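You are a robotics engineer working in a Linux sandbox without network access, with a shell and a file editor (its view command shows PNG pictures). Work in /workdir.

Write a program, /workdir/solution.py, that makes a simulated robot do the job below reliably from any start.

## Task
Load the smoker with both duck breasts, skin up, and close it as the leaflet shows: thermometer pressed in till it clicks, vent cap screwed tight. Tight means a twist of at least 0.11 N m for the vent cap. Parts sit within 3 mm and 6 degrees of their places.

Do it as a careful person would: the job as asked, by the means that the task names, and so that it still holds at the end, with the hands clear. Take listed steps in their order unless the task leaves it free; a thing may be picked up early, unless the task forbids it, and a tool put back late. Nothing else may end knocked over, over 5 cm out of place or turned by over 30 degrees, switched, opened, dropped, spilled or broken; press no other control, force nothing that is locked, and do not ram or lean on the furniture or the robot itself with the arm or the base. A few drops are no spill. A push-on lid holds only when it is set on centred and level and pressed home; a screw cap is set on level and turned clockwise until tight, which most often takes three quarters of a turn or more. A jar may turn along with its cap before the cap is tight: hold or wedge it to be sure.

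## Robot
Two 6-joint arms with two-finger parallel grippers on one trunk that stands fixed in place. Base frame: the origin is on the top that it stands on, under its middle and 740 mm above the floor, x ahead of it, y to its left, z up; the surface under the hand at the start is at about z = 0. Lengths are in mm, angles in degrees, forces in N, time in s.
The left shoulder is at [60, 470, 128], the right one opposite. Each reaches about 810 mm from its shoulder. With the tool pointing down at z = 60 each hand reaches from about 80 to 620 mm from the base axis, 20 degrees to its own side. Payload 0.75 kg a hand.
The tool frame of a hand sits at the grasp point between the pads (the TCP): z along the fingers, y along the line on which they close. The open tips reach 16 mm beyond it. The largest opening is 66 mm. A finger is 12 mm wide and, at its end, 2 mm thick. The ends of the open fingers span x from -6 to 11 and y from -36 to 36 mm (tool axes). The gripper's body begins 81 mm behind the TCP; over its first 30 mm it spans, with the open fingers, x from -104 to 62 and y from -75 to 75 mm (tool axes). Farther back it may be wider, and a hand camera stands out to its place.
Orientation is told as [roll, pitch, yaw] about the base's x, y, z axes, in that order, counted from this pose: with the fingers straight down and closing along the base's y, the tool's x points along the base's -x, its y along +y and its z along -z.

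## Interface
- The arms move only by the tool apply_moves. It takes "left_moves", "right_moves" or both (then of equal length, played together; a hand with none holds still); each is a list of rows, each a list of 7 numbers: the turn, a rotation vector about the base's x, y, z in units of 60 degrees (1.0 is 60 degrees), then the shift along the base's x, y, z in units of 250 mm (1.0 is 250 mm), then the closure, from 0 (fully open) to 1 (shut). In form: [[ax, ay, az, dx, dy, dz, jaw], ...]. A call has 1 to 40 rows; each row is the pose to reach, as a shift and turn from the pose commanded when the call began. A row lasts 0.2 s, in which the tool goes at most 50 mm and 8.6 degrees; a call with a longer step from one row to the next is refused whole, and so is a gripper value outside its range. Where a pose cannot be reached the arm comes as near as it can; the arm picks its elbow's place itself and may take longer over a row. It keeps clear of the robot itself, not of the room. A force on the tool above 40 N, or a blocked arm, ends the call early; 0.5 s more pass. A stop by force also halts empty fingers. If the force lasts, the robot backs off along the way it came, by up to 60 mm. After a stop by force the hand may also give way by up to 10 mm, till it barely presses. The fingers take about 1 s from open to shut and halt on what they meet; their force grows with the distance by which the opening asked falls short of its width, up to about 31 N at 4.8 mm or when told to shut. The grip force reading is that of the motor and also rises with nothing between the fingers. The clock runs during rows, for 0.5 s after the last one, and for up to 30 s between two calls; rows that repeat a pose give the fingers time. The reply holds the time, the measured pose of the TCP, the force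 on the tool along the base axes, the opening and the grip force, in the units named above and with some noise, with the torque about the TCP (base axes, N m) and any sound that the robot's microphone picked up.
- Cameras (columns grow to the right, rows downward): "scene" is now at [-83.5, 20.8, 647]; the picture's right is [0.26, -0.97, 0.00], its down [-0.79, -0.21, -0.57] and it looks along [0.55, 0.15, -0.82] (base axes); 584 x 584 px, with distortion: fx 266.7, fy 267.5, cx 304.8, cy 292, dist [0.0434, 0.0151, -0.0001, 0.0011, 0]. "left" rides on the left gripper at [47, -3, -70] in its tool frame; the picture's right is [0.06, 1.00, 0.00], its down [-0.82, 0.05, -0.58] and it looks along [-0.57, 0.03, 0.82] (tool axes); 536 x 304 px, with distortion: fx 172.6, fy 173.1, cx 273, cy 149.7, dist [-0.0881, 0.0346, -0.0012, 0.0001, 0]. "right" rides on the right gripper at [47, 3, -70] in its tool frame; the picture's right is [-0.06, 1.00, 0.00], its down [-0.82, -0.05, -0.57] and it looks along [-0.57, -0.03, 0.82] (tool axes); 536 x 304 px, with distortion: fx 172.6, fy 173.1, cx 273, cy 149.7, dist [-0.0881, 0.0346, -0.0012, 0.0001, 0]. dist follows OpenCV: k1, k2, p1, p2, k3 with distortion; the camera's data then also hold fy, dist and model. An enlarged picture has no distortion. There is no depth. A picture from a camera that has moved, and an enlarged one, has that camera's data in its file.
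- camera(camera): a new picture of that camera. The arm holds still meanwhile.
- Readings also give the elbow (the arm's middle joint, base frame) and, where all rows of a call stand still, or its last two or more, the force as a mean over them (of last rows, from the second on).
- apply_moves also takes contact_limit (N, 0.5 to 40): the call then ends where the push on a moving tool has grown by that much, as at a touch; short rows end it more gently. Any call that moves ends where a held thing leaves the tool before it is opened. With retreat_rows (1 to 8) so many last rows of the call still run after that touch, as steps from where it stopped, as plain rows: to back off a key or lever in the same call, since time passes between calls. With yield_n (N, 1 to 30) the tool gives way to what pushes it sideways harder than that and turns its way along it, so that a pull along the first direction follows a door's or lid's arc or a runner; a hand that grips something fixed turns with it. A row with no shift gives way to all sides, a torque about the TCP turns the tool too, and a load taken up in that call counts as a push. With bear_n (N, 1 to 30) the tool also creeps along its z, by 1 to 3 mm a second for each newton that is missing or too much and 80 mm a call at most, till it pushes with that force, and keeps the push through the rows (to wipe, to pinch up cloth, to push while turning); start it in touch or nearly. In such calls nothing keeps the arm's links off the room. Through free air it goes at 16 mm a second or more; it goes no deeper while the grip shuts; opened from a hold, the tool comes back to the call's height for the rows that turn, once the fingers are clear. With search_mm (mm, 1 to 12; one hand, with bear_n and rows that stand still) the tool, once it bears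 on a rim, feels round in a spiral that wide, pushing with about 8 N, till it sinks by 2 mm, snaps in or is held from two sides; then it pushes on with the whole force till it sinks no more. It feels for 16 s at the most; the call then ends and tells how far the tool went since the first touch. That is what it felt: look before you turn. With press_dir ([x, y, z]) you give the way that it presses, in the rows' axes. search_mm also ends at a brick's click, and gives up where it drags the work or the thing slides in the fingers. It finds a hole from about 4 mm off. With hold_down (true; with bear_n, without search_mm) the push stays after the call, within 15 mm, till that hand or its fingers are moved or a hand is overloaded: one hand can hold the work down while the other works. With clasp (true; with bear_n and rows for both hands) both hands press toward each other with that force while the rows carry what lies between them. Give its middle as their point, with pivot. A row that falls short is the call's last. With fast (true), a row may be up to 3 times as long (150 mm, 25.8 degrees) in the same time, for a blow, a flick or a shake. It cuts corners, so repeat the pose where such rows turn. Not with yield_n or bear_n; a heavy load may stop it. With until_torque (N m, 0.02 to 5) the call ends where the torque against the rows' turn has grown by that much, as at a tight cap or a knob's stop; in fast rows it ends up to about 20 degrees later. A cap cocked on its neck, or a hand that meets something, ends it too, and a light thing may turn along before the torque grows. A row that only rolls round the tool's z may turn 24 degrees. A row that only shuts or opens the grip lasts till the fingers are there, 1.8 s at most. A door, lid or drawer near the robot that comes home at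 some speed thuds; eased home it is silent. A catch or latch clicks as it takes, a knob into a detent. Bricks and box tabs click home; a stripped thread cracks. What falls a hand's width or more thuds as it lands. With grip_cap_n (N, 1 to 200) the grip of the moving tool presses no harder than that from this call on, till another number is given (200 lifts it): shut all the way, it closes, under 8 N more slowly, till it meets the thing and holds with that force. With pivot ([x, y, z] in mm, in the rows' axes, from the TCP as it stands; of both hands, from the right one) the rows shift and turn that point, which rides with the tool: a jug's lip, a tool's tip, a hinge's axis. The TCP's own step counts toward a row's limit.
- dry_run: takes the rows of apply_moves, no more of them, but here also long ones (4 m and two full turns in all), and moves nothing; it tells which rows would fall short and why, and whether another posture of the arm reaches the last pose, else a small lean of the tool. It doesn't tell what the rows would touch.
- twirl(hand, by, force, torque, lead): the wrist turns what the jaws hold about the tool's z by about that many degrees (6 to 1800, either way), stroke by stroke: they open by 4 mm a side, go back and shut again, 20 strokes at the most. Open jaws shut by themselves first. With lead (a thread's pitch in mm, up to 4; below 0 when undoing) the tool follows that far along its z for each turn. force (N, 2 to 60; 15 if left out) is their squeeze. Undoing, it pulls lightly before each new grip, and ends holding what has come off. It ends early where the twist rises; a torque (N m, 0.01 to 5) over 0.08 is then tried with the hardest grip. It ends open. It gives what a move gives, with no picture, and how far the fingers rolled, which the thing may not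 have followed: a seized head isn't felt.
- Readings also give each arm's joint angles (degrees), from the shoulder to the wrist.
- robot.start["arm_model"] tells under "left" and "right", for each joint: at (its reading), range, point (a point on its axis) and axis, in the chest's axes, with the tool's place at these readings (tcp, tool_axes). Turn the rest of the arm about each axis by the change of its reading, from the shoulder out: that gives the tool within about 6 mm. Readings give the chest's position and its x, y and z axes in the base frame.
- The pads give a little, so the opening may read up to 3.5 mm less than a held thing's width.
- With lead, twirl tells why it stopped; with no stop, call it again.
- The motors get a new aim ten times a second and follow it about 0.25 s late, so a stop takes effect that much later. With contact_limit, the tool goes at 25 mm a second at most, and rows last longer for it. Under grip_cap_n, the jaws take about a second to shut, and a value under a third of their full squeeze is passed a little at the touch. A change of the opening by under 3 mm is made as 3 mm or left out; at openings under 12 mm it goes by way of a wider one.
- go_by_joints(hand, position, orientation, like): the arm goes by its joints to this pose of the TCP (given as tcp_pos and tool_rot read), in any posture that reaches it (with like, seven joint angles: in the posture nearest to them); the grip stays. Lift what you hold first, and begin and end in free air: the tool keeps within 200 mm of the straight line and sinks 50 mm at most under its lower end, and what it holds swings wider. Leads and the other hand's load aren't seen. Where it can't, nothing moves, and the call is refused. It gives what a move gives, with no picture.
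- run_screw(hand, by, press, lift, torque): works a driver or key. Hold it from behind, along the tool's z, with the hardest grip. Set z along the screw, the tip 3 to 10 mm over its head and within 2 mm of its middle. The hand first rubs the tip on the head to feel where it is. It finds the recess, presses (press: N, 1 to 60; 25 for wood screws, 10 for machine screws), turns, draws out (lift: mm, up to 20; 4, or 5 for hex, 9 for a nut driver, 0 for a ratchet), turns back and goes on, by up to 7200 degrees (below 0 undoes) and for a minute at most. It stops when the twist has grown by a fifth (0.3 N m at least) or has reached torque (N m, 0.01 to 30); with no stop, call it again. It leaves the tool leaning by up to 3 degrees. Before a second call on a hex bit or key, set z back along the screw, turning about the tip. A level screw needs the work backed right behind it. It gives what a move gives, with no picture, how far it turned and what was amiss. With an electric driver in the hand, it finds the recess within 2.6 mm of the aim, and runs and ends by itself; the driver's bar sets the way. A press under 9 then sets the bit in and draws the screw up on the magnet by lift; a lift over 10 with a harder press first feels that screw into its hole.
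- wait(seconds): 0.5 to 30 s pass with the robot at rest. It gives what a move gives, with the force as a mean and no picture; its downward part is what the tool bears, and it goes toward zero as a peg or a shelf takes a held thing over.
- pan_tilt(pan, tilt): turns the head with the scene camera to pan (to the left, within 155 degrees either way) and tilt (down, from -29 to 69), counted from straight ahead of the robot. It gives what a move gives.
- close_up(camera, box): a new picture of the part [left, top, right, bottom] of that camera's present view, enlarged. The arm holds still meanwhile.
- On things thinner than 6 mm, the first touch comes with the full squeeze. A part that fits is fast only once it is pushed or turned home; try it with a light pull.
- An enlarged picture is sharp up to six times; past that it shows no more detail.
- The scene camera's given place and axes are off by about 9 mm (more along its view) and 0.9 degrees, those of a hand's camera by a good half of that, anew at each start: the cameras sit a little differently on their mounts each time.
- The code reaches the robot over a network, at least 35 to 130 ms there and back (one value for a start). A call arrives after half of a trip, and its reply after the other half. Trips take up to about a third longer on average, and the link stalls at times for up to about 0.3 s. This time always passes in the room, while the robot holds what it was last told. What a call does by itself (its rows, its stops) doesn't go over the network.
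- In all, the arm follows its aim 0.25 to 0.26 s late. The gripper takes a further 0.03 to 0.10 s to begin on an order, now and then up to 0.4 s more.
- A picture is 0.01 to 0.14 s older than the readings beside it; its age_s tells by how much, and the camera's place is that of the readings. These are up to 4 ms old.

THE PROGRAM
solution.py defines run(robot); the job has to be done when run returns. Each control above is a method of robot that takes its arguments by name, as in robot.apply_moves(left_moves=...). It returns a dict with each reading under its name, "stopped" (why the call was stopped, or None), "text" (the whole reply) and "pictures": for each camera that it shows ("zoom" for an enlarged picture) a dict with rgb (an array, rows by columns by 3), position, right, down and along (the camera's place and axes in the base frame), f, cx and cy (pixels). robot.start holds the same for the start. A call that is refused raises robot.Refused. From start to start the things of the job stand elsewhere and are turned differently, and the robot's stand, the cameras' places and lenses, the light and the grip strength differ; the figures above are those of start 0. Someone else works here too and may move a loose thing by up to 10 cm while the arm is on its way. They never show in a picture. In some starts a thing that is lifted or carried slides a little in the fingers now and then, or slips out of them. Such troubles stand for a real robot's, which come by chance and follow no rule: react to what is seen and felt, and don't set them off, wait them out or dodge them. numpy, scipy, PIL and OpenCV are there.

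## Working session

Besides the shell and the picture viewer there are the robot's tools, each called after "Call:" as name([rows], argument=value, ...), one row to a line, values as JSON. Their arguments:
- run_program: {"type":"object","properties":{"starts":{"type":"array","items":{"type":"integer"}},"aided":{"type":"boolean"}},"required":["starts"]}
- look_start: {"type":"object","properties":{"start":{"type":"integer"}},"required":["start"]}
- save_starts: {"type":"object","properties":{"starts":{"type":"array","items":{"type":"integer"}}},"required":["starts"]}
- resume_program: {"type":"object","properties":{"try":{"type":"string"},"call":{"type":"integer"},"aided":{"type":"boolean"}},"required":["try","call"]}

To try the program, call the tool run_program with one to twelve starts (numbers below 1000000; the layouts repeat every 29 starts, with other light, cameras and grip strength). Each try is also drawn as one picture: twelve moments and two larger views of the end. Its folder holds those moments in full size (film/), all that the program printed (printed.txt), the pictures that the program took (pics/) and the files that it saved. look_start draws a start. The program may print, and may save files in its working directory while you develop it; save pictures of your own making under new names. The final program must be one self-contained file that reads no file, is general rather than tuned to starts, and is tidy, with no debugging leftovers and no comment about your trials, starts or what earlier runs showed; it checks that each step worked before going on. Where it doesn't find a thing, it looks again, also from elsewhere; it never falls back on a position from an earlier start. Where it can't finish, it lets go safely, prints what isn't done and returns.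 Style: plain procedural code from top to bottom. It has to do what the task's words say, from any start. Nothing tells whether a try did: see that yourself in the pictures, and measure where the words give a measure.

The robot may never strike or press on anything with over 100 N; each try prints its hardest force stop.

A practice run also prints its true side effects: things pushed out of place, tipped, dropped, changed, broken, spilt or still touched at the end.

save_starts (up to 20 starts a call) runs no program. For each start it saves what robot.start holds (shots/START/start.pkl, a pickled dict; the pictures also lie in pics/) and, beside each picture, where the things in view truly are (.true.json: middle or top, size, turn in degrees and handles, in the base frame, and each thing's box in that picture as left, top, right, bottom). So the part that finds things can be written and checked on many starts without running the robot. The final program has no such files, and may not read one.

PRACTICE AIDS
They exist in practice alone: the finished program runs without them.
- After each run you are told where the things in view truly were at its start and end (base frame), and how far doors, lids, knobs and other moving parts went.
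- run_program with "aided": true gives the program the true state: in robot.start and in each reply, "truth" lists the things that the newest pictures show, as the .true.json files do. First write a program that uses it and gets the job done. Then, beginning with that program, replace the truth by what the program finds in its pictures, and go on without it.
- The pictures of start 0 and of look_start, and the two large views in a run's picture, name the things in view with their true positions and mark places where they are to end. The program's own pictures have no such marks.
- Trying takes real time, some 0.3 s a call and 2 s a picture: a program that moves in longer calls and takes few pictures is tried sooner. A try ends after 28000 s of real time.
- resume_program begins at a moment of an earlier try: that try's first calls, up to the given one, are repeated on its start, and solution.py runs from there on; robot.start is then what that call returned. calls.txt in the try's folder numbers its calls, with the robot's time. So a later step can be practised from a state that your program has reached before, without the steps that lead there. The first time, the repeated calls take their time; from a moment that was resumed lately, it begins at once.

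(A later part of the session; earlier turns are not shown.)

Call:
run_program(starts=[459,460,461,462,463,466,469,470,474,479,483,485], aided=false)

```text
start 459: the program ran to its end; ended at 728 s after 776 calls; force stops 0; side effects: none; picture: runs/043_start459/film.png
truly, at the start (base frame, mm): smoker pan middle [340.0, -12.0, 47.0], turned -13.0 degrees; steel cup middle [216.0, 187.0, 17.0], turned 140.0 degrees; oak chip puck middle [370.0, 174.0, 19.0], turned -56.0 degrees; drip tray middle [291.0, 367.0, 20.0], turned -92.0 degrees; wire rack middle [456.0, 362.0, 37.0], turned -92.0 degrees; duck breast middle [280.0, -315.0, 22.0], turned -85.0 degrees; duck breast middle [280.0, -405.0, 22.0], turned -93.0 degrees; smoker lid middle [443.0, -340.0, 29.0], turned -90.0 degrees; dial thermometer middle [263.0, -480.0, 35.0], turned -90.0 degrees; vent cap middle [153.0, -210.0, 9.0], turned -41.0 degrees; duck board middle [373.0, -360.0, 22.0], turned -90.0 degrees; rack board middle [368.0, 320.0, 5.0], turned -92.0 degrees; smoker leaflet middle [652.0, -11.0, 133.0], turned -90.0 degrees
truly, at the end (base frame, mm): smoker pan middle [340.0, -12.0, 47.0], turned -13.0 degrees; steel cup middle [339.0, -12.0, 12.0], turned 141.0 degrees; oak chip puck middle [340.0, -12.0, 19.0], turned -70.0 degrees; drip tray middle [340.0, -14.0, 41.0], turned 166.0 degrees; wire rack middle [339.0, -14.0, 62.0], turned 166.0 degrees; duck breast middle [387.0, -25.0, 75.0], turned -13.0 degrees; duck breast middle [290.0, -2.0, 75.0], turned -14.0 degrees; smoker lid middle [339.0, -13.0, 107.0], turned -14.0 degrees; dial thermometer middle [434.0, -35.0, 97.0], turned -15.0 degrees; vent cap middle [253.0, 8.0, 107.0], turned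 -41.0 degrees; blue tea towel middle [324.0, -639.0, 27.0], its own corners [[218.0, -569.0, 1.0], [353.0, -643.0, 1.0], [464.0, -625.0, 4.0], [230.0, -610.0, 38.0]], 15% lying open; duck board middle [373.0, -360.0, 22.0], turned -90.0 degrees; rack board middle [368.0, 320.0, 5.0], turned -92.0 degrees
The smoker is loaded and closed.

start 460: the program ran to its end; ended at 951 s after 986 calls; force stops 0; side effects: none; picture: runs/043_start460/film.png
truly, at the start (base frame, mm): smoker pan middle [326.0, 85.0, 47.0], turned -175.0 degrees; steel cup middle [291.0, 298.0, 14.0], turned -154.0 degrees; oak chip puck middle [395.0, 300.0, 17.0], turned -165.0 degrees; drip tray middle [294.0, 518.0, 20.0], turned -92.0 degrees; wire rack middle [459.0, 514.0, 37.0], turned -92.0 degrees; duck breast middle [125.0, -157.0, 13.0], turned 158.0 degrees; duck breast middle [280.0, -255.0, 22.0], turned -93.0 degrees; smoker lid middle [509.0, -257.0, 27.0], turned 103.0 degrees; dial thermometer middle [274.0, -342.0, 35.0], turned -100.0 degrees; vent cap middle [127.0, -285.0, 9.0], turned -170.0 degrees; duck board middle [373.0, -210.0, 22.0], turned -90.0 degrees; rack board middle [371.0, 471.0, 5.0], turned -92.0 degrees; smoker leaflet middle [643.0, 120.0, 133.0], turned -90.0 degrees
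truly, at the end (base frame, mm): smoker pan middle [326.0, 85.0, 47.0], turned -175.0 degrees; steel cup middle [327.0, 85.0, 12.0], turned -161.0 degrees; oak chip puck middle [327.0, 86.0, 19.0], turned 171.0 degrees; drip tray middle [325.0, 86.0, 41.0], turned -175.0 degrees; wire rack middle [324.0, 85.0, 62.0], turned -175.0 degrees; smoker lid middle [326.0, 85.0, 107.0], turned -175.0 degrees; dial thermometer middle [228.0, 77.0, 97.0], turned 39.0 degrees; vent cap middle [414.0, 92.0, 107.0], turned 91.0 degrees; blue tea towel middle [324.0, -489.0, 27.0], its own corners [[218.0, -420.0, 1.0], [353.0, -493.0, 1.0], [464.0, -475.0, 4.0], [229.0, -460.0, 38.0]], 15% lying open; rack board middle [371.0, 471.0, 5.0], turned -92.0 degrees; duck board middle [373.0, -210.0, 22.0], turned -90.0 degrees
The smoker is loaded and closed.

start 461: the program ran to its end; ended at 1080 s after 1077 calls; force stops 0; side effects: none; picture: runs/043_start461/film.png
truly, at the start (base frame, mm): smoker pan middle [371.0, 27.0, 47.0], turned -7.0 degrees; steel cup middle [236.0, 219.0, 17.0], turned 19.0 degrees; oak chip puck middle [397.0, 225.0, 19.0], turned 175.0 degrees; drip tray middle [295.0, 410.0, 20.0], turned -90.0 degrees; wire rack middle [460.0, 410.0, 37.0], turned -90.0 degrees; duck breast middle [280.0, -265.0, 22.0], turned -85.0 degrees; duck breast middle [280.0, -355.0, 22.0], turned -93.0 degrees; smoker lid middle [443.0, -290.0, 29.0], turned -90.0 degrees; dial thermometer middle [292.0, -523.0, 27.0], turned 141.0 degrees; vent cap middle [168.0, -205.0, 9.0], turned 105.0 degrees; duck board middle [373.0, -310.0, 22.0], turned -90.0 degrees; rack board middle [373.0, 365.0, 5.0], turned -90.0 degrees; smoker leaflet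 middle [644.0, 57.0, 133.0], turned -90.0 degrees
truly, at the end (base frame, mm): smoker pan middle [371.0, 27.0, 47.0], turned -7.0 degrees; steel cup middle [370.0, 26.0, 12.0], turned 27.0 degrees; oak chip puck middle [370.0, 26.0, 19.0], turned 169.0 degrees; drip tray middle [372.0, 28.0, 41.0], turned 173.0 degrees; wire rack middle [371.0, 27.0, 62.0], turned 172.0 degrees; duck breast middle [420.0, 21.0, 75.0], turned -8.0 degrees; smoker lid middle [371.0, 27.0, 107.0], turned -8.0 degrees; dial thermometer middle [468.0, 14.0, 97.0], turned 93.0 degrees; vent cap middle [284.0, 39.0, 107.0], turned 112.0 degrees; blue tea towel middle [324.0, -589.0, 26.0], its own corners [[220.0, -520.0, 1.0], [353.0, -594.0, 1.0], [463.0, -576.0, 4.0], [239.0, -540.0, 34.0]], 15% lying open; rack board middle [373.0, 365.0, 5.0], turned -90.0 degrees; duck board middle [373.0, -310.0, 22.0], turned -90.0 degrees
The smoker is loaded and closed.

start 462: the program ran to its end; ended at 846 s after 870 calls; force stops 0; side effects: none; picture: runs/043_start462/film.png
truly, at the start (base frame, mm): smoker pan middle [314.0, 27.0, 47.0], turned -88.0 degrees; steel cup middle [263.0, 235.0, 17.0], turned -90.0 degrees; oak chip puck middle [436.0, 214.0, 19.0], turned -177.0 degrees; drip tray middle [254.0, 428.0, 20.0], turned -100.0 degrees; wire rack middle [460.0, 410.0, 37.0], turned -90.0 degrees; duck breast middle [224.0, -260.0, 22.0], turned -108.0 degrees; duck breast middle [280.0, -355.0, 22.0], turned -93.0 degrees; smoker lid middle [443.0, -290.0, 29.0], turned -90.0 degrees; dial thermometer middle [263.0, -430.0, 35.0], turned -90.0 degrees; vent cap middle [257.0, -154.0, 15.0], turned 28.0 degrees; duck board middle [373.0,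 -310.0, 22.0], turned -90.0 degrees; rack board middle [373.0, 365.0, 5.0], turned -90.0 degrees; smoker leaflet middle [641.0, -27.0, 133.0], turned -90.0 degrees
truly, at the end (base frame, mm): smoker pan middle [314.0, 27.0, 47.0], turned -88.0 degrees; steel cup middle [315.0, 27.0, 12.0], turned -103.0 degrees; oak chip puck middle [315.0, 27.0, 19.0], turned 156.0 degrees; drip tray middle [315.0, 27.0, 41.0], turned -88.0 degrees; wire rack middle [314.0, 26.0, 62.0], turned -88.0 degrees; duck breast middle [315.0, -23.0, 75.0], turned -87.0 degrees; smoker lid middle [313.0, 28.0, 107.0], turned -88.0 degrees; dial thermometer middle [316.0, -70.0, 97.0], turned -38.0 degrees; vent cap middle [311.0, 116.0, 107.0], turned 17.0 degrees; blue tea towel middle [324.0, -589.0, 27.0], its own corners [[218.0, -520.0, 1.0], [353.0, -593.0, 1.0], [464.0, -575.0, 4.0], [229.0, -560.0, 38.0]], 15% lying open; rack board middle [373.0, 365.0, 5.0], turned -90.0 degrees; duck board middle [373.0, -310.0, 22.0], turned -90.0 degrees
The smoker is loaded and closed.

start 463: the program ran to its end; ended at 788 s after 770 calls; force stops 0; side effects: none; picture: runs/043_start463/film.png
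truly, at the start (base frame, mm): smoker pan middle [313.0, -64.0, 47.0], turned -17.0 degrees; steel cup middle [262.0, 148.0, 17.0], turned 29.0 degrees; oak chip puck middle [429.0, 184.0, 19.0], turned -39.0 degrees; drip tray middle [278.0, 354.0, 20.0], turned -87.0 degrees; wire rack middle [443.0, 363.0, 37.0], turned -87.0 degrees; duck breast middle [280.0, -315.0, 22.0], turned -85.0 degrees; duck breast middle [280.0, -405.0, 22.0], turned -93.0 degrees; smoker lid middle [443.0, -340.0, 29.0], turned -90.0 degrees; dial thermometer middle [263.0, -480.0, 35.0], turned -90.0 degrees; vent cap middle [50.0, -245.0, 9.0], turned 14.0 degrees; rack board middle [359.0, 313.0, 5.0], turned -87.0 degrees; duck board middle [373.0, -360.0, 22.0], turned -90.0 degrees; smoker leaflet middle [648.0, -37.0, 133.0], turned -91.0 degrees
truly, at the end (base frame, mm): smoker pan middle [313.0, -64.0, 47.0], turned -17.0 degrees; steel cup middle [312.0, -64.0, 12.0], turned 30.0 degrees; oak chip puck middle [312.0, -64.0, 19.0], turned -51.0 degrees; drip tray middle [312.0, -65.0, 41.0], turned -17.0 degrees; wire rack middle [313.0, -65.0, 62.0], turned 163.0 degrees; duck breast middle [360.0, -80.0, 75.0], turned -17.0 degrees; smoker lid middle [313.0, -64.0, 107.0], turned -17.0 degrees; dial thermometer middle [406.0, -93.0, 97.0], turned -2.0 degrees; vent cap middle [229.0, -38.0, 107.0], turned -19.0 degrees; blue tea towel middle [324.0, -639.0, 27.0], its own corners [[218.0, -570.0, 1.0], [353.0, -643.0, 1.0], [464.0, -625.0, 4.0], [229.0, -610.0, 38.0]], 15% lying open; duck board middle [373.0, -359.0, 22.0], turned -90.0 degrees; rack board middle [359.0, 313.0, 5.0], turned -87.0 degrees
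The smoker is loaded and closed.

start 466: the program ran to its end; ended at 1084 s after 1088 calls; force stops 0; side effects: none; picture: runs/043_start466/film.png
truly, at the start (base frame, mm): smoker pan middle [386.0, 74.0, 47.0], turned -90.0 degrees; steel cup middle [263.0, 285.0, 17.0], turned -90.0 degrees; oak chip puck middle [457.0, 293.0, 19.0], turned -101.0 degrees; drip tray middle [295.0, 460.0, 20.0], turned -90.0 degrees; wire rack middle [460.0, 460.0, 37.0], turned -90.0 degrees; duck breast middle [100.0, -114.0, 13.0], turned 0.0 degrees; duck breast middle [280.0, -305.0, 22.0], turned -93.0 degrees; smoker lid middle [493.0, -291.0, 29.0], turned 13.0 degrees; dial thermometer middle [297.0, -470.0, 27.0], turned -130.0 degrees; vent cap middle [134.0, -333.0, 9.0], turned 116.0 degrees; duck board middle [373.0, -260.0, 22.0], turned -90.0 degrees; rack board middle [373.0, 415.0, 5.0], turned -90.0 degrees; smoker leaflet middle [651.0, 86.0, 133.0], turned -90.0 degrees
truly, at the end (base frame, mm): smoker pan middle [386.0, 74.0, 47.0], turned -90.0 degrees; steel cup middle [387.0, 74.0, 12.0], turned -105.0 degrees; oak chip puck middle [387.0, 73.0, 19.0], turned -123.0 degrees; drip tray middle [387.0, 74.0, 41.0], turned -90.0 degrees; wire rack middle [386.0, 74.0, 62.0], turned -90.0 degrees; duck breast middle [387.0, 25.0, 75.0], turned 91.0 degrees; smoker lid middle [386.0, 74.0, 107.0], turned -90.0 degrees; dial thermometer middle [386.0, -24.0, 97.0], turned -18.0 degrees; vent cap middle [386.0, 162.0, 107.0], turned 39.0 degrees; blue tea towel middle [325.0, -537.0, 25.0], its own corners [[220.0, -469.0, 1.0], [354.0, -543.0, 1.0], [464.0, -525.0, 4.0], [247.0, -481.0, 21.0]], 15% lying open; rack board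 middle [373.0, 415.0, 5.0], turned -90.0 degrees; duck board middle [373.0, -260.0, 22.0], turned -90.0 degrees
The smoker is loaded and closed.

start 469: the program ran to its end; ended at 885 s after 894 calls; force stops 0; side effects: none; picture: runs/043_start469/film.png
truly, at the start (base frame, mm): smoker pan middle [324.0, -90.0, 47.0], turned -1.0 degrees; steel cup middle [386.0, 205.0, 17.0], turned -172.0 degrees; oak chip puck middle [181.0, 180.0, 19.0], turned 92.0 degrees; drip tray middle [245.0, 360.0, 20.0], turned -90.0 degrees; wire rack middle [410.0, 360.0, 37.0], turned -90.0 degrees; duck breast middle [151.0, -226.0, 20.0], turned 85.0 degrees; duck breast middle [265.0, -447.0, 22.0], turned -1.0 degrees; smoker lid middle [451.0, -389.0, 29.0], turned -102.0 degrees; dial thermometer middle [280.0, -314.0, 22.0], turned 96.0 degrees; vent cap middle [20.0, -275.0, 9.0], turned 73.0 degrees; duck board middle [323.0, -360.0, 22.0], turned -90.0 degrees; smoker leaflet middle [593.0, -24.0, 133.0], turned -91.0 degrees; rack board middle [323.0, 315.0, 5.0], turned -90.0 degrees; blue tea towel middle [274.0, -639.0, 27.0], its own corners [[168.0, -569.0, 1.0], [303.0, -643.0, 1.0], [414.0, -625.0, 4.0], [180.0, -610.0, 38.0]], 15% lying open
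truly, at the end (base frame, mm): smoker pan middle [323.0, -90.0, 47.0], turned -1.0 degrees; steel cup middle [324.0, -89.0, 12.0], turned 140.0 degrees; drip tray middle [323.0, -90.0, 41.0], turned -1.0 degrees; wire rack middle [322.0, -89.0, 62.0], turned 179.0 degrees; smoker lid middle [324.0, -91.0, 107.0], turned -1.0 degrees; dial thermometer middle [422.0, -93.0, 97.0], turned -7.0 degrees; vent cap middle [236.0, -90.0, 107.0], turned 27.0 degrees; duck board middle [323.0, -360.0, 22.0], turned -90.0 degrees; blue tea towel middle [274.0, -639.0, 27.0], its own corners [[168.0, -569.0, 1.0], [303.0, -643.0, 1.0], [414.0, -625.0, 4.0], [180.0, -610.0, 38.0]], 15% lying open; rack board middle [323.0, 315.0, 5.0], turned -90.0 degrees
The smoker is loaded and closed.

start 470: the program ran to its end; ended at 1543 s after 1318 calls; force stops 1, the hardest at 40 N; side effects: none; picture: runs/043_start470/film.png
truly, at the start (base frame, mm): smoker pan middle [337.0, 217.0, 47.0], turned -145.0 degrees; steel cup middle [220.0, 425.0, 17.0], turned 9.0 degrees; oak chip puck middle [455.0, 449.0, 19.0], turned 50.0 degrees; drip tray middle [252.0, 629.0, 20.0], turned -60.0 degrees; wire rack middle [460.0, 610.0, 37.0], turned -90.0 degrees; duck breast middle [280.0, -65.0, 22.0], turned -85.0 degrees; duck breast middle [172.0, -174.0, 18.0], turned 101.0 degrees; smoker lid middle [443.0, -90.0, 29.0], turned -90.0 degrees; dial thermometer middle [349.0, -321.0, 25.0], turned 169.0 degrees; vent cap middle [73.0, -58.0, 9.0], turned 63.0 degrees; blue tea towel middle [324.0, -389.0, 27.0], its own corners [[218.0, -320.0, 1.0], [353.0, -393.0, 1.0], [464.0, -375.0, 4.0], [229.0, -360.0, 38.0]], 15% lying open; rack board middle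 [373.0, 565.0, 5.0], turned -90.0 degrees; smoker leaflet middle [652.0, 222.0, 133.0], turned -90.0 degrees; duck board middle [373.0, -110.0, 22.0], turned -90.0 degrees
truly, at the end (base frame, mm): smoker pan middle [337.0, 217.0, 47.0], turned -145.0 degrees; steel cup middle [337.0, 216.0, 12.0], turned -65.0 degrees; oak chip puck middle [337.0, 217.0, 19.0], turned 11.0 degrees; drip tray middle [335.0, 218.0, 41.0], turned -146.0 degrees; wire rack middle [334.0, 217.0, 62.0], turned 34.0 degrees; duck breast middle [293.0, 189.0, 75.0], turned -145.0 degrees; smoker lid middle [337.0, 217.0, 107.0], turned 34.0 degrees; dial thermometer middle [418.0, 272.0, 97.0], turned 82.0 degrees; vent cap middle [264.0, 168.0, 107.0], turned 20.0 degrees; blue tea towel middle [324.0, -389.0, 26.0], its own corners [[218.0, -320.0, 1.0], [353.0, -393.0, 1.0], [463.0, -376.0, 4.0], [227.0, -357.0, 36.0]], 15% lying open; rack board middle [373.0, 565.0, 5.0], turned -90.0 degrees
The smoker is loaded and closed.

start 474: the program ran to its end; ended at 709 s after 736 calls; force stops 0; side effects: none; picture: runs/043_start474/film.png
truly, at the start (base frame, mm): smoker pan middle [315.0, -21.0, 47.0], turned 168.0 degrees; steel cup middle [253.0, 178.0, 13.0], turned -173.0 degrees; oak chip puck middle [423.0, 189.0, 15.0], turned 125.0 degrees; drip tray middle [293.0, 410.0, 20.0], turned -90.0 degrees; wire rack middle [458.0, 411.0, 37.0], turned -90.0 degrees; duck breast middle [268.0, -267.0, 22.0], turned -82.0 degrees; duck breast middle [272.0, -357.0, 22.0], turned -90.0 degrees; smoker lid middle [432.0, -283.0, 29.0], turned -87.0 degrees; dial thermometer middle [260.0, -433.0, 35.0], turned -87.0 degrees; vent cap middle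 [271.0, -204.0, 18.0], turned 104.0 degrees; duck board middle [363.0, -307.0, 22.0], turned -87.0 degrees; smoker leaflet middle [643.0, 20.0, 133.0], turned -90.0 degrees; rack board middle [371.0, 366.0, 5.0], turned -90.0 degrees
truly, at the end (base frame, mm): smoker pan middle [315.0, -21.0, 47.0], turned 168.0 degrees; steel cup middle [315.0, -20.0, 12.0], turned -168.0 degrees; oak chip puck middle [315.0, -21.0, 19.0], turned 112.0 degrees; drip tray middle [313.0, -23.0, 41.0], turned 167.0 degrees; wire rack middle [315.0, -22.0, 62.0], turned 167.0 degrees; duck breast middle [266.0, -12.0, 75.0], turned -13.0 degrees; smoker lid middle [315.0, -21.0, 107.0], turned -13.0 degrees; dial thermometer middle [411.0, -42.0, 97.0], turned -55.0 degrees; vent cap middle [229.0, -2.0, 107.0], turned 136.0 degrees; blue tea towel middle [324.0, -589.0, 27.0], its own corners [[218.0, -519.0, 1.0], [353.0, -593.0, 1.0], [464.0, -575.0, 4.0], [230.0, -560.0, 38.0]], 15% lying open; rack board middle [371.0, 366.0, 5.0], turned -90.0 degrees; duck board middle [363.0, -307.0, 22.0], turned -87.0 degrees
The smoker is loaded and closed.

start 479: the program ran to its end; ended at 778 s after 777 calls; force stops 0; side effects: none; picture: runs/043_start479/film.png
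truly, at the start (base frame, mm): smoker pan middle [308.0, 220.0, 47.0], turned -90.0 degrees; steel cup middle [455.0, 352.0, 8.0], turned -38.0 degrees; oak chip puck middle [294.0, 429.0, 19.0], turned -96.0 degrees; drip tray middle [240.0, 614.0, 20.0], turned 100.0 degrees; wire rack middle [445.0, 599.0, 37.0], turned -99.0 degrees; duck breast middle [254.0, -65.0, 22.0], turned -80.0 degrees; duck breast middle [263.0, -155.0, 22.0], turned -88.0 degrees; smoker lid middle [419.0, -75.0, 29.0], turned -85.0 degrees; dial thermometer middle [253.0, -231.0, 35.0], turned -85.0 degrees; vent cap middle [295.0, 6.0, 18.0], turned 82.0 degrees; blue tea towel middle [324.0, -389.0, 27.0], its own corners [[218.0, -320.0, 1.0], [353.0, -393.0, 1.0], [464.0, -375.0, 4.0], [229.0, -360.0, 38.0]], 15% lying open; rack board middle [352.0, 568.0, 5.0], turned -99.0 degrees; smoker leaflet middle [643.0, 220.0, 133.0], turned -90.0 degrees; duck board middle [351.0, -101.0, 22.0], turned -85.0 degrees
truly, at the end (base frame, mm): smoker pan middle [308.0, 220.0, 47.0], turned -90.0 degrees; steel cup middle [307.0, 219.0, 12.0], turned -66.0 degrees; oak chip puck middle [308.0, 219.0, 19.0], turned -142.0 degrees; drip tray middle [308.0, 219.0, 41.0], turned 90.0 degrees; wire rack middle [309.0, 219.0, 62.0], turned -90.0 degrees; duck breast middle [308.0, 269.0, 75.0], turned 90.0 degrees; smoker lid middle [308.0, 220.0, 107.0], turned -90.0 degrees; dial thermometer middle [307.0, 122.0, 97.0], turned -85.0 degrees; vent cap middle [309.0, 308.0, 107.0], turned 106.0 degrees; blue tea towel middle [324.0, -389.0, 27.0], its own corners [[218.0, -320.0, 1.0], [353.0, -393.0, 1.0], [464.0, -375.0, 4.0], [229.0, -360.0, 38.0]], 15% lying open; rack board middle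 [353.0, 567.0, 5.0], turned -99.0 degrees
The smoker is loaded and closed.

start 483: the program ran to its end; ended at 787 s after 795 calls; force stops 0; side effects: none; picture: runs/043_start483/film.png
truly, at the start (base frame, mm): smoker pan middle [308.0, 20.0, 47.0], turned -90.0 degrees; steel cup middle [219.0, 259.0, 17.0], turned 131.0 degrees; oak chip puck middle [332.0, 210.0, 19.0], turned -97.0 degrees; drip tray middle [285.0, 428.0, 20.0], turned -90.0 degrees; wire rack middle [451.0, 413.0, 37.0], turned -89.0 degrees; duck breast middle [209.0, -202.0, 20.0], turned 7.0 degrees; duck breast middle [280.0, -355.0, 22.0], turned -93.0 degrees; smoker lid middle [490.0, -325.0, 29.0], turned 175.0 degrees; dial thermometer middle [263.0, -430.0, 35.0], turned -90.0 degrees; vent cap middle [282.0, -173.0, 18.0], turned 92.0 degrees; duck board middle [373.0, -310.0, 22.0], turned -90.0 degrees; smoker leaflet middle [646.0, 36.0, 133.0], turned -89.0 degrees; rack board middle [364.0, 367.0, 5.0], turned -89.0 degrees
truly, at the end (base frame, mm): smoker pan middle [308.0, 20.0, 47.0], turned -90.0 degrees; steel cup middle [309.0, 20.0, 12.0], turned 116.0 degrees; oak chip puck middle [309.0, 21.0, 19.0], turned -77.0 degrees; drip tray middle [308.0, 19.0, 41.0], turned -90.0 degrees; wire rack middle [309.0, 19.0, 62.0], turned -90.0 degrees; smoker lid middle [308.0, 21.0, 107.0], turned -90.0 degrees; dial thermometer middle [307.0, -77.0, 97.0], turned -46.0 degrees; vent cap middle [308.0, 109.0, 107.0], turned 77.0 degrees; blue tea towel middle [324.0, -589.0, 27.0], its own corners [[218.0, -520.0, 1.0], [353.0, -593.0, 1.0], [464.0, -575.0, 4.0], [229.0, -560.0, 38.0]], 15% lying open; rack board middle [364.0, 367.0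, 5.0], turned -89.0 degrees; duck board middle [373.0, -310.0, 22.0], turned -90.0 degrees
The smoker is loaded and closed.

start 485: the program ran to its end; ended at 897 s after 871 calls; force stops 0; side effects: none; picture: runs/043_start485/film.png
truly, at the start (base frame, mm): smoker pan middle [308.0, 120.0, 47.0], turned -90.0 degrees; steel cup middle [448.0, 320.0, 17.0], turned 14.0 degrees; oak chip puck middle [279.0, 306.0, 19.0], turned 97.0 degrees; drip tray middle [295.0, 510.0, 20.0], turned -90.0 degrees; wire rack middle [460.0, 510.0, 37.0], turned -90.0 degrees; duck breast middle [264.0, -167.0, 22.0], turned -86.0 degrees; duck breast middle [263.0, -257.0, 22.0], turned -94.0 degrees; smoker lid middle [495.0, -243.0, 29.0], turned -22.0 degrees; dial thermometer middle [126.0, -311.0, 25.0], turned 37.0 degrees; vent cap middle [215.0, -69.0, 18.0], turned 23.0 degrees; duck board middle [357.0, -213.0, 22.0], turned -91.0 degrees; rack board middle [373.0, 465.0, 5.0], turned -90.0 degrees; smoker leaflet middle [649.0, 123.0, 133.0], turned -90.0 degrees
truly, at the end (base frame, mm): smoker pan middle [308.0, 120.0, 47.0], turned -90.0 degrees; steel cup middle [309.0, 121.0, 12.0], turned -29.0 degrees; oak chip puck middle [309.0, 120.0, 19.0], turned 84.0 degrees; drip tray middle [307.0, 119.0, 41.0], turned -89.0 degrees; wire rack middle [308.0, 119.0, 62.0], turned -90.0 degrees; duck breast middle [307.0, 168.0, 75.0], turned 90.0 degrees; duck breast middle [307.0, 71.0, 75.0], turned 90.0 degrees; smoker lid middle [307.0, 121.0, 107.0], turned -90.0 degrees; dial thermometer middle [307.0, 23.0, 97.0], turned 99.0 degrees; vent cap middle [307.0, 209.0, 107.0], turned 55.0 degrees; blue tea towel middle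 [324.0, -489.0, 27.0], its own corners [[218.0, -419.0, 1.0], [353.0, -493.0, 1.0], [464.0, -475.0, 4.0], [230.0, -460.0, 38.0]], 15% lying open; rack board middle [373.0, 465.0, 5.0], turned -90.0 degrees; duck board middle [357.0, -213.0, 22.0], turned -91.0 degrees
The smoker is loaded and closed.
```

```bash
cd /workdir; cmp solution.py dev/sol_043.py && echo same; wc solution.py; ls runs | tail -20; ls runs/043_start470; cat runs/043_start470/printed.txt | tail -40
```

```text
same
  2115  13950 104166 solution.py
039_start1172
039_start1175
039_start1177
039_start1179
039_start1186
040_start1167
041_start1164
042_start1166
043_start459
043_start460
043_start461
043_start462
043_start463
043_start466
043_start469
043_start470
043_start474
043_start479
043_start483
043_start485
calls.txt
film
film.png
pics
printed.txt
solution.py
The smoker is loaded and closed.
```

View /workdir/runs/043_start470/film.png

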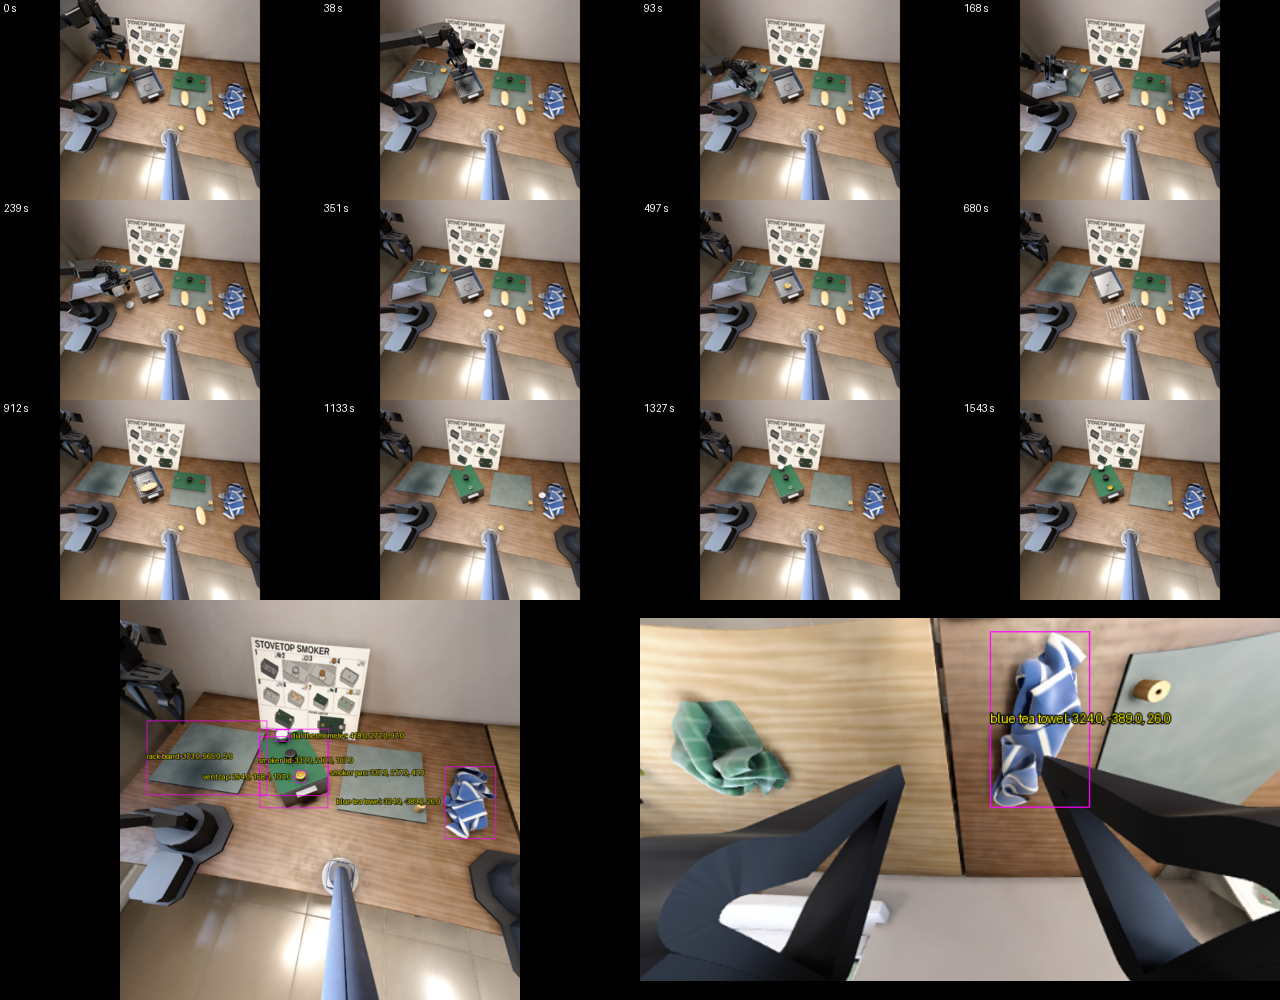

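```bash
cd /workdir; cat dev/tl.py; wc -l runs/043_start*/calls.txt
```

```text
# python tl.py RUN_START t0 t1: timeline of an unlogged run (picture numbers, camera, place)
from rs import *
run=sys.argv[1].replace('_','_start'); t0,t1=map(float,sys.argv[2:4])
C=[l.split() for l in open(f'/workdir/runs/{run}/calls.txt')]; k=0; out=[]; last=None
for c in C:
    if c[3]!='close_up': continue
    k+=1
    if not t0<=float(c[1])<=t1: continue
    F=picture.__defaults__[0]; run in F or picture(run,1); j=json.load(open(F[run][k-1][:-3]+'json')); p=np.round(j['position']).astype(int)
    key='S' if p[2]>600 else '%d,%d,%d'%tuple(p)
    if key==last: out[-1][2]+=1
    else: out.append([f'#{k}/c{c[0]}/t{float(c[1]):.0f}',key,1])
    last=key
print('  '.join(f'{a}:{b}'+(f'x{n}' if n>1 else '') for a,b,n in out))
   776 runs/043_start459/calls.txt
   986 runs/043_start460/calls.txt
  1077 runs/043_start461/calls.txt
   870 runs/043_start462/calls.txt
   770 runs/043_start463/calls.txt
  1088 runs/043_start466/calls.txt
   894 runs/043_start469/calls.txt
  1317 runs/043_start470/calls.txt
   736 runs/043_start474/calls.txt
   777 runs/043_start479/calls.txt
   795 runs/043_start483/calls.txt
   871 runs/043_start485/calls.txt
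 10957 total
```

```bash
cd /workdir; head -5 runs/043_start470/calls.txt; grep -v close_up runs/043_start470/calls.txt | awk '{$1="";$2="";$3="";print}' | sort | uniq -c | sort -rn | head -20; grep -i -n "stop\|force" runs/043_start*/calls.txt | head -40
```

```text
1 1.3 s go_by_joints
2 2.6 s go_by_joints
3 4.2 s apply_moves
4 4.4 s close_up
5 4.5 s close_up
    647    apply_moves
     37    go_by_joints
```

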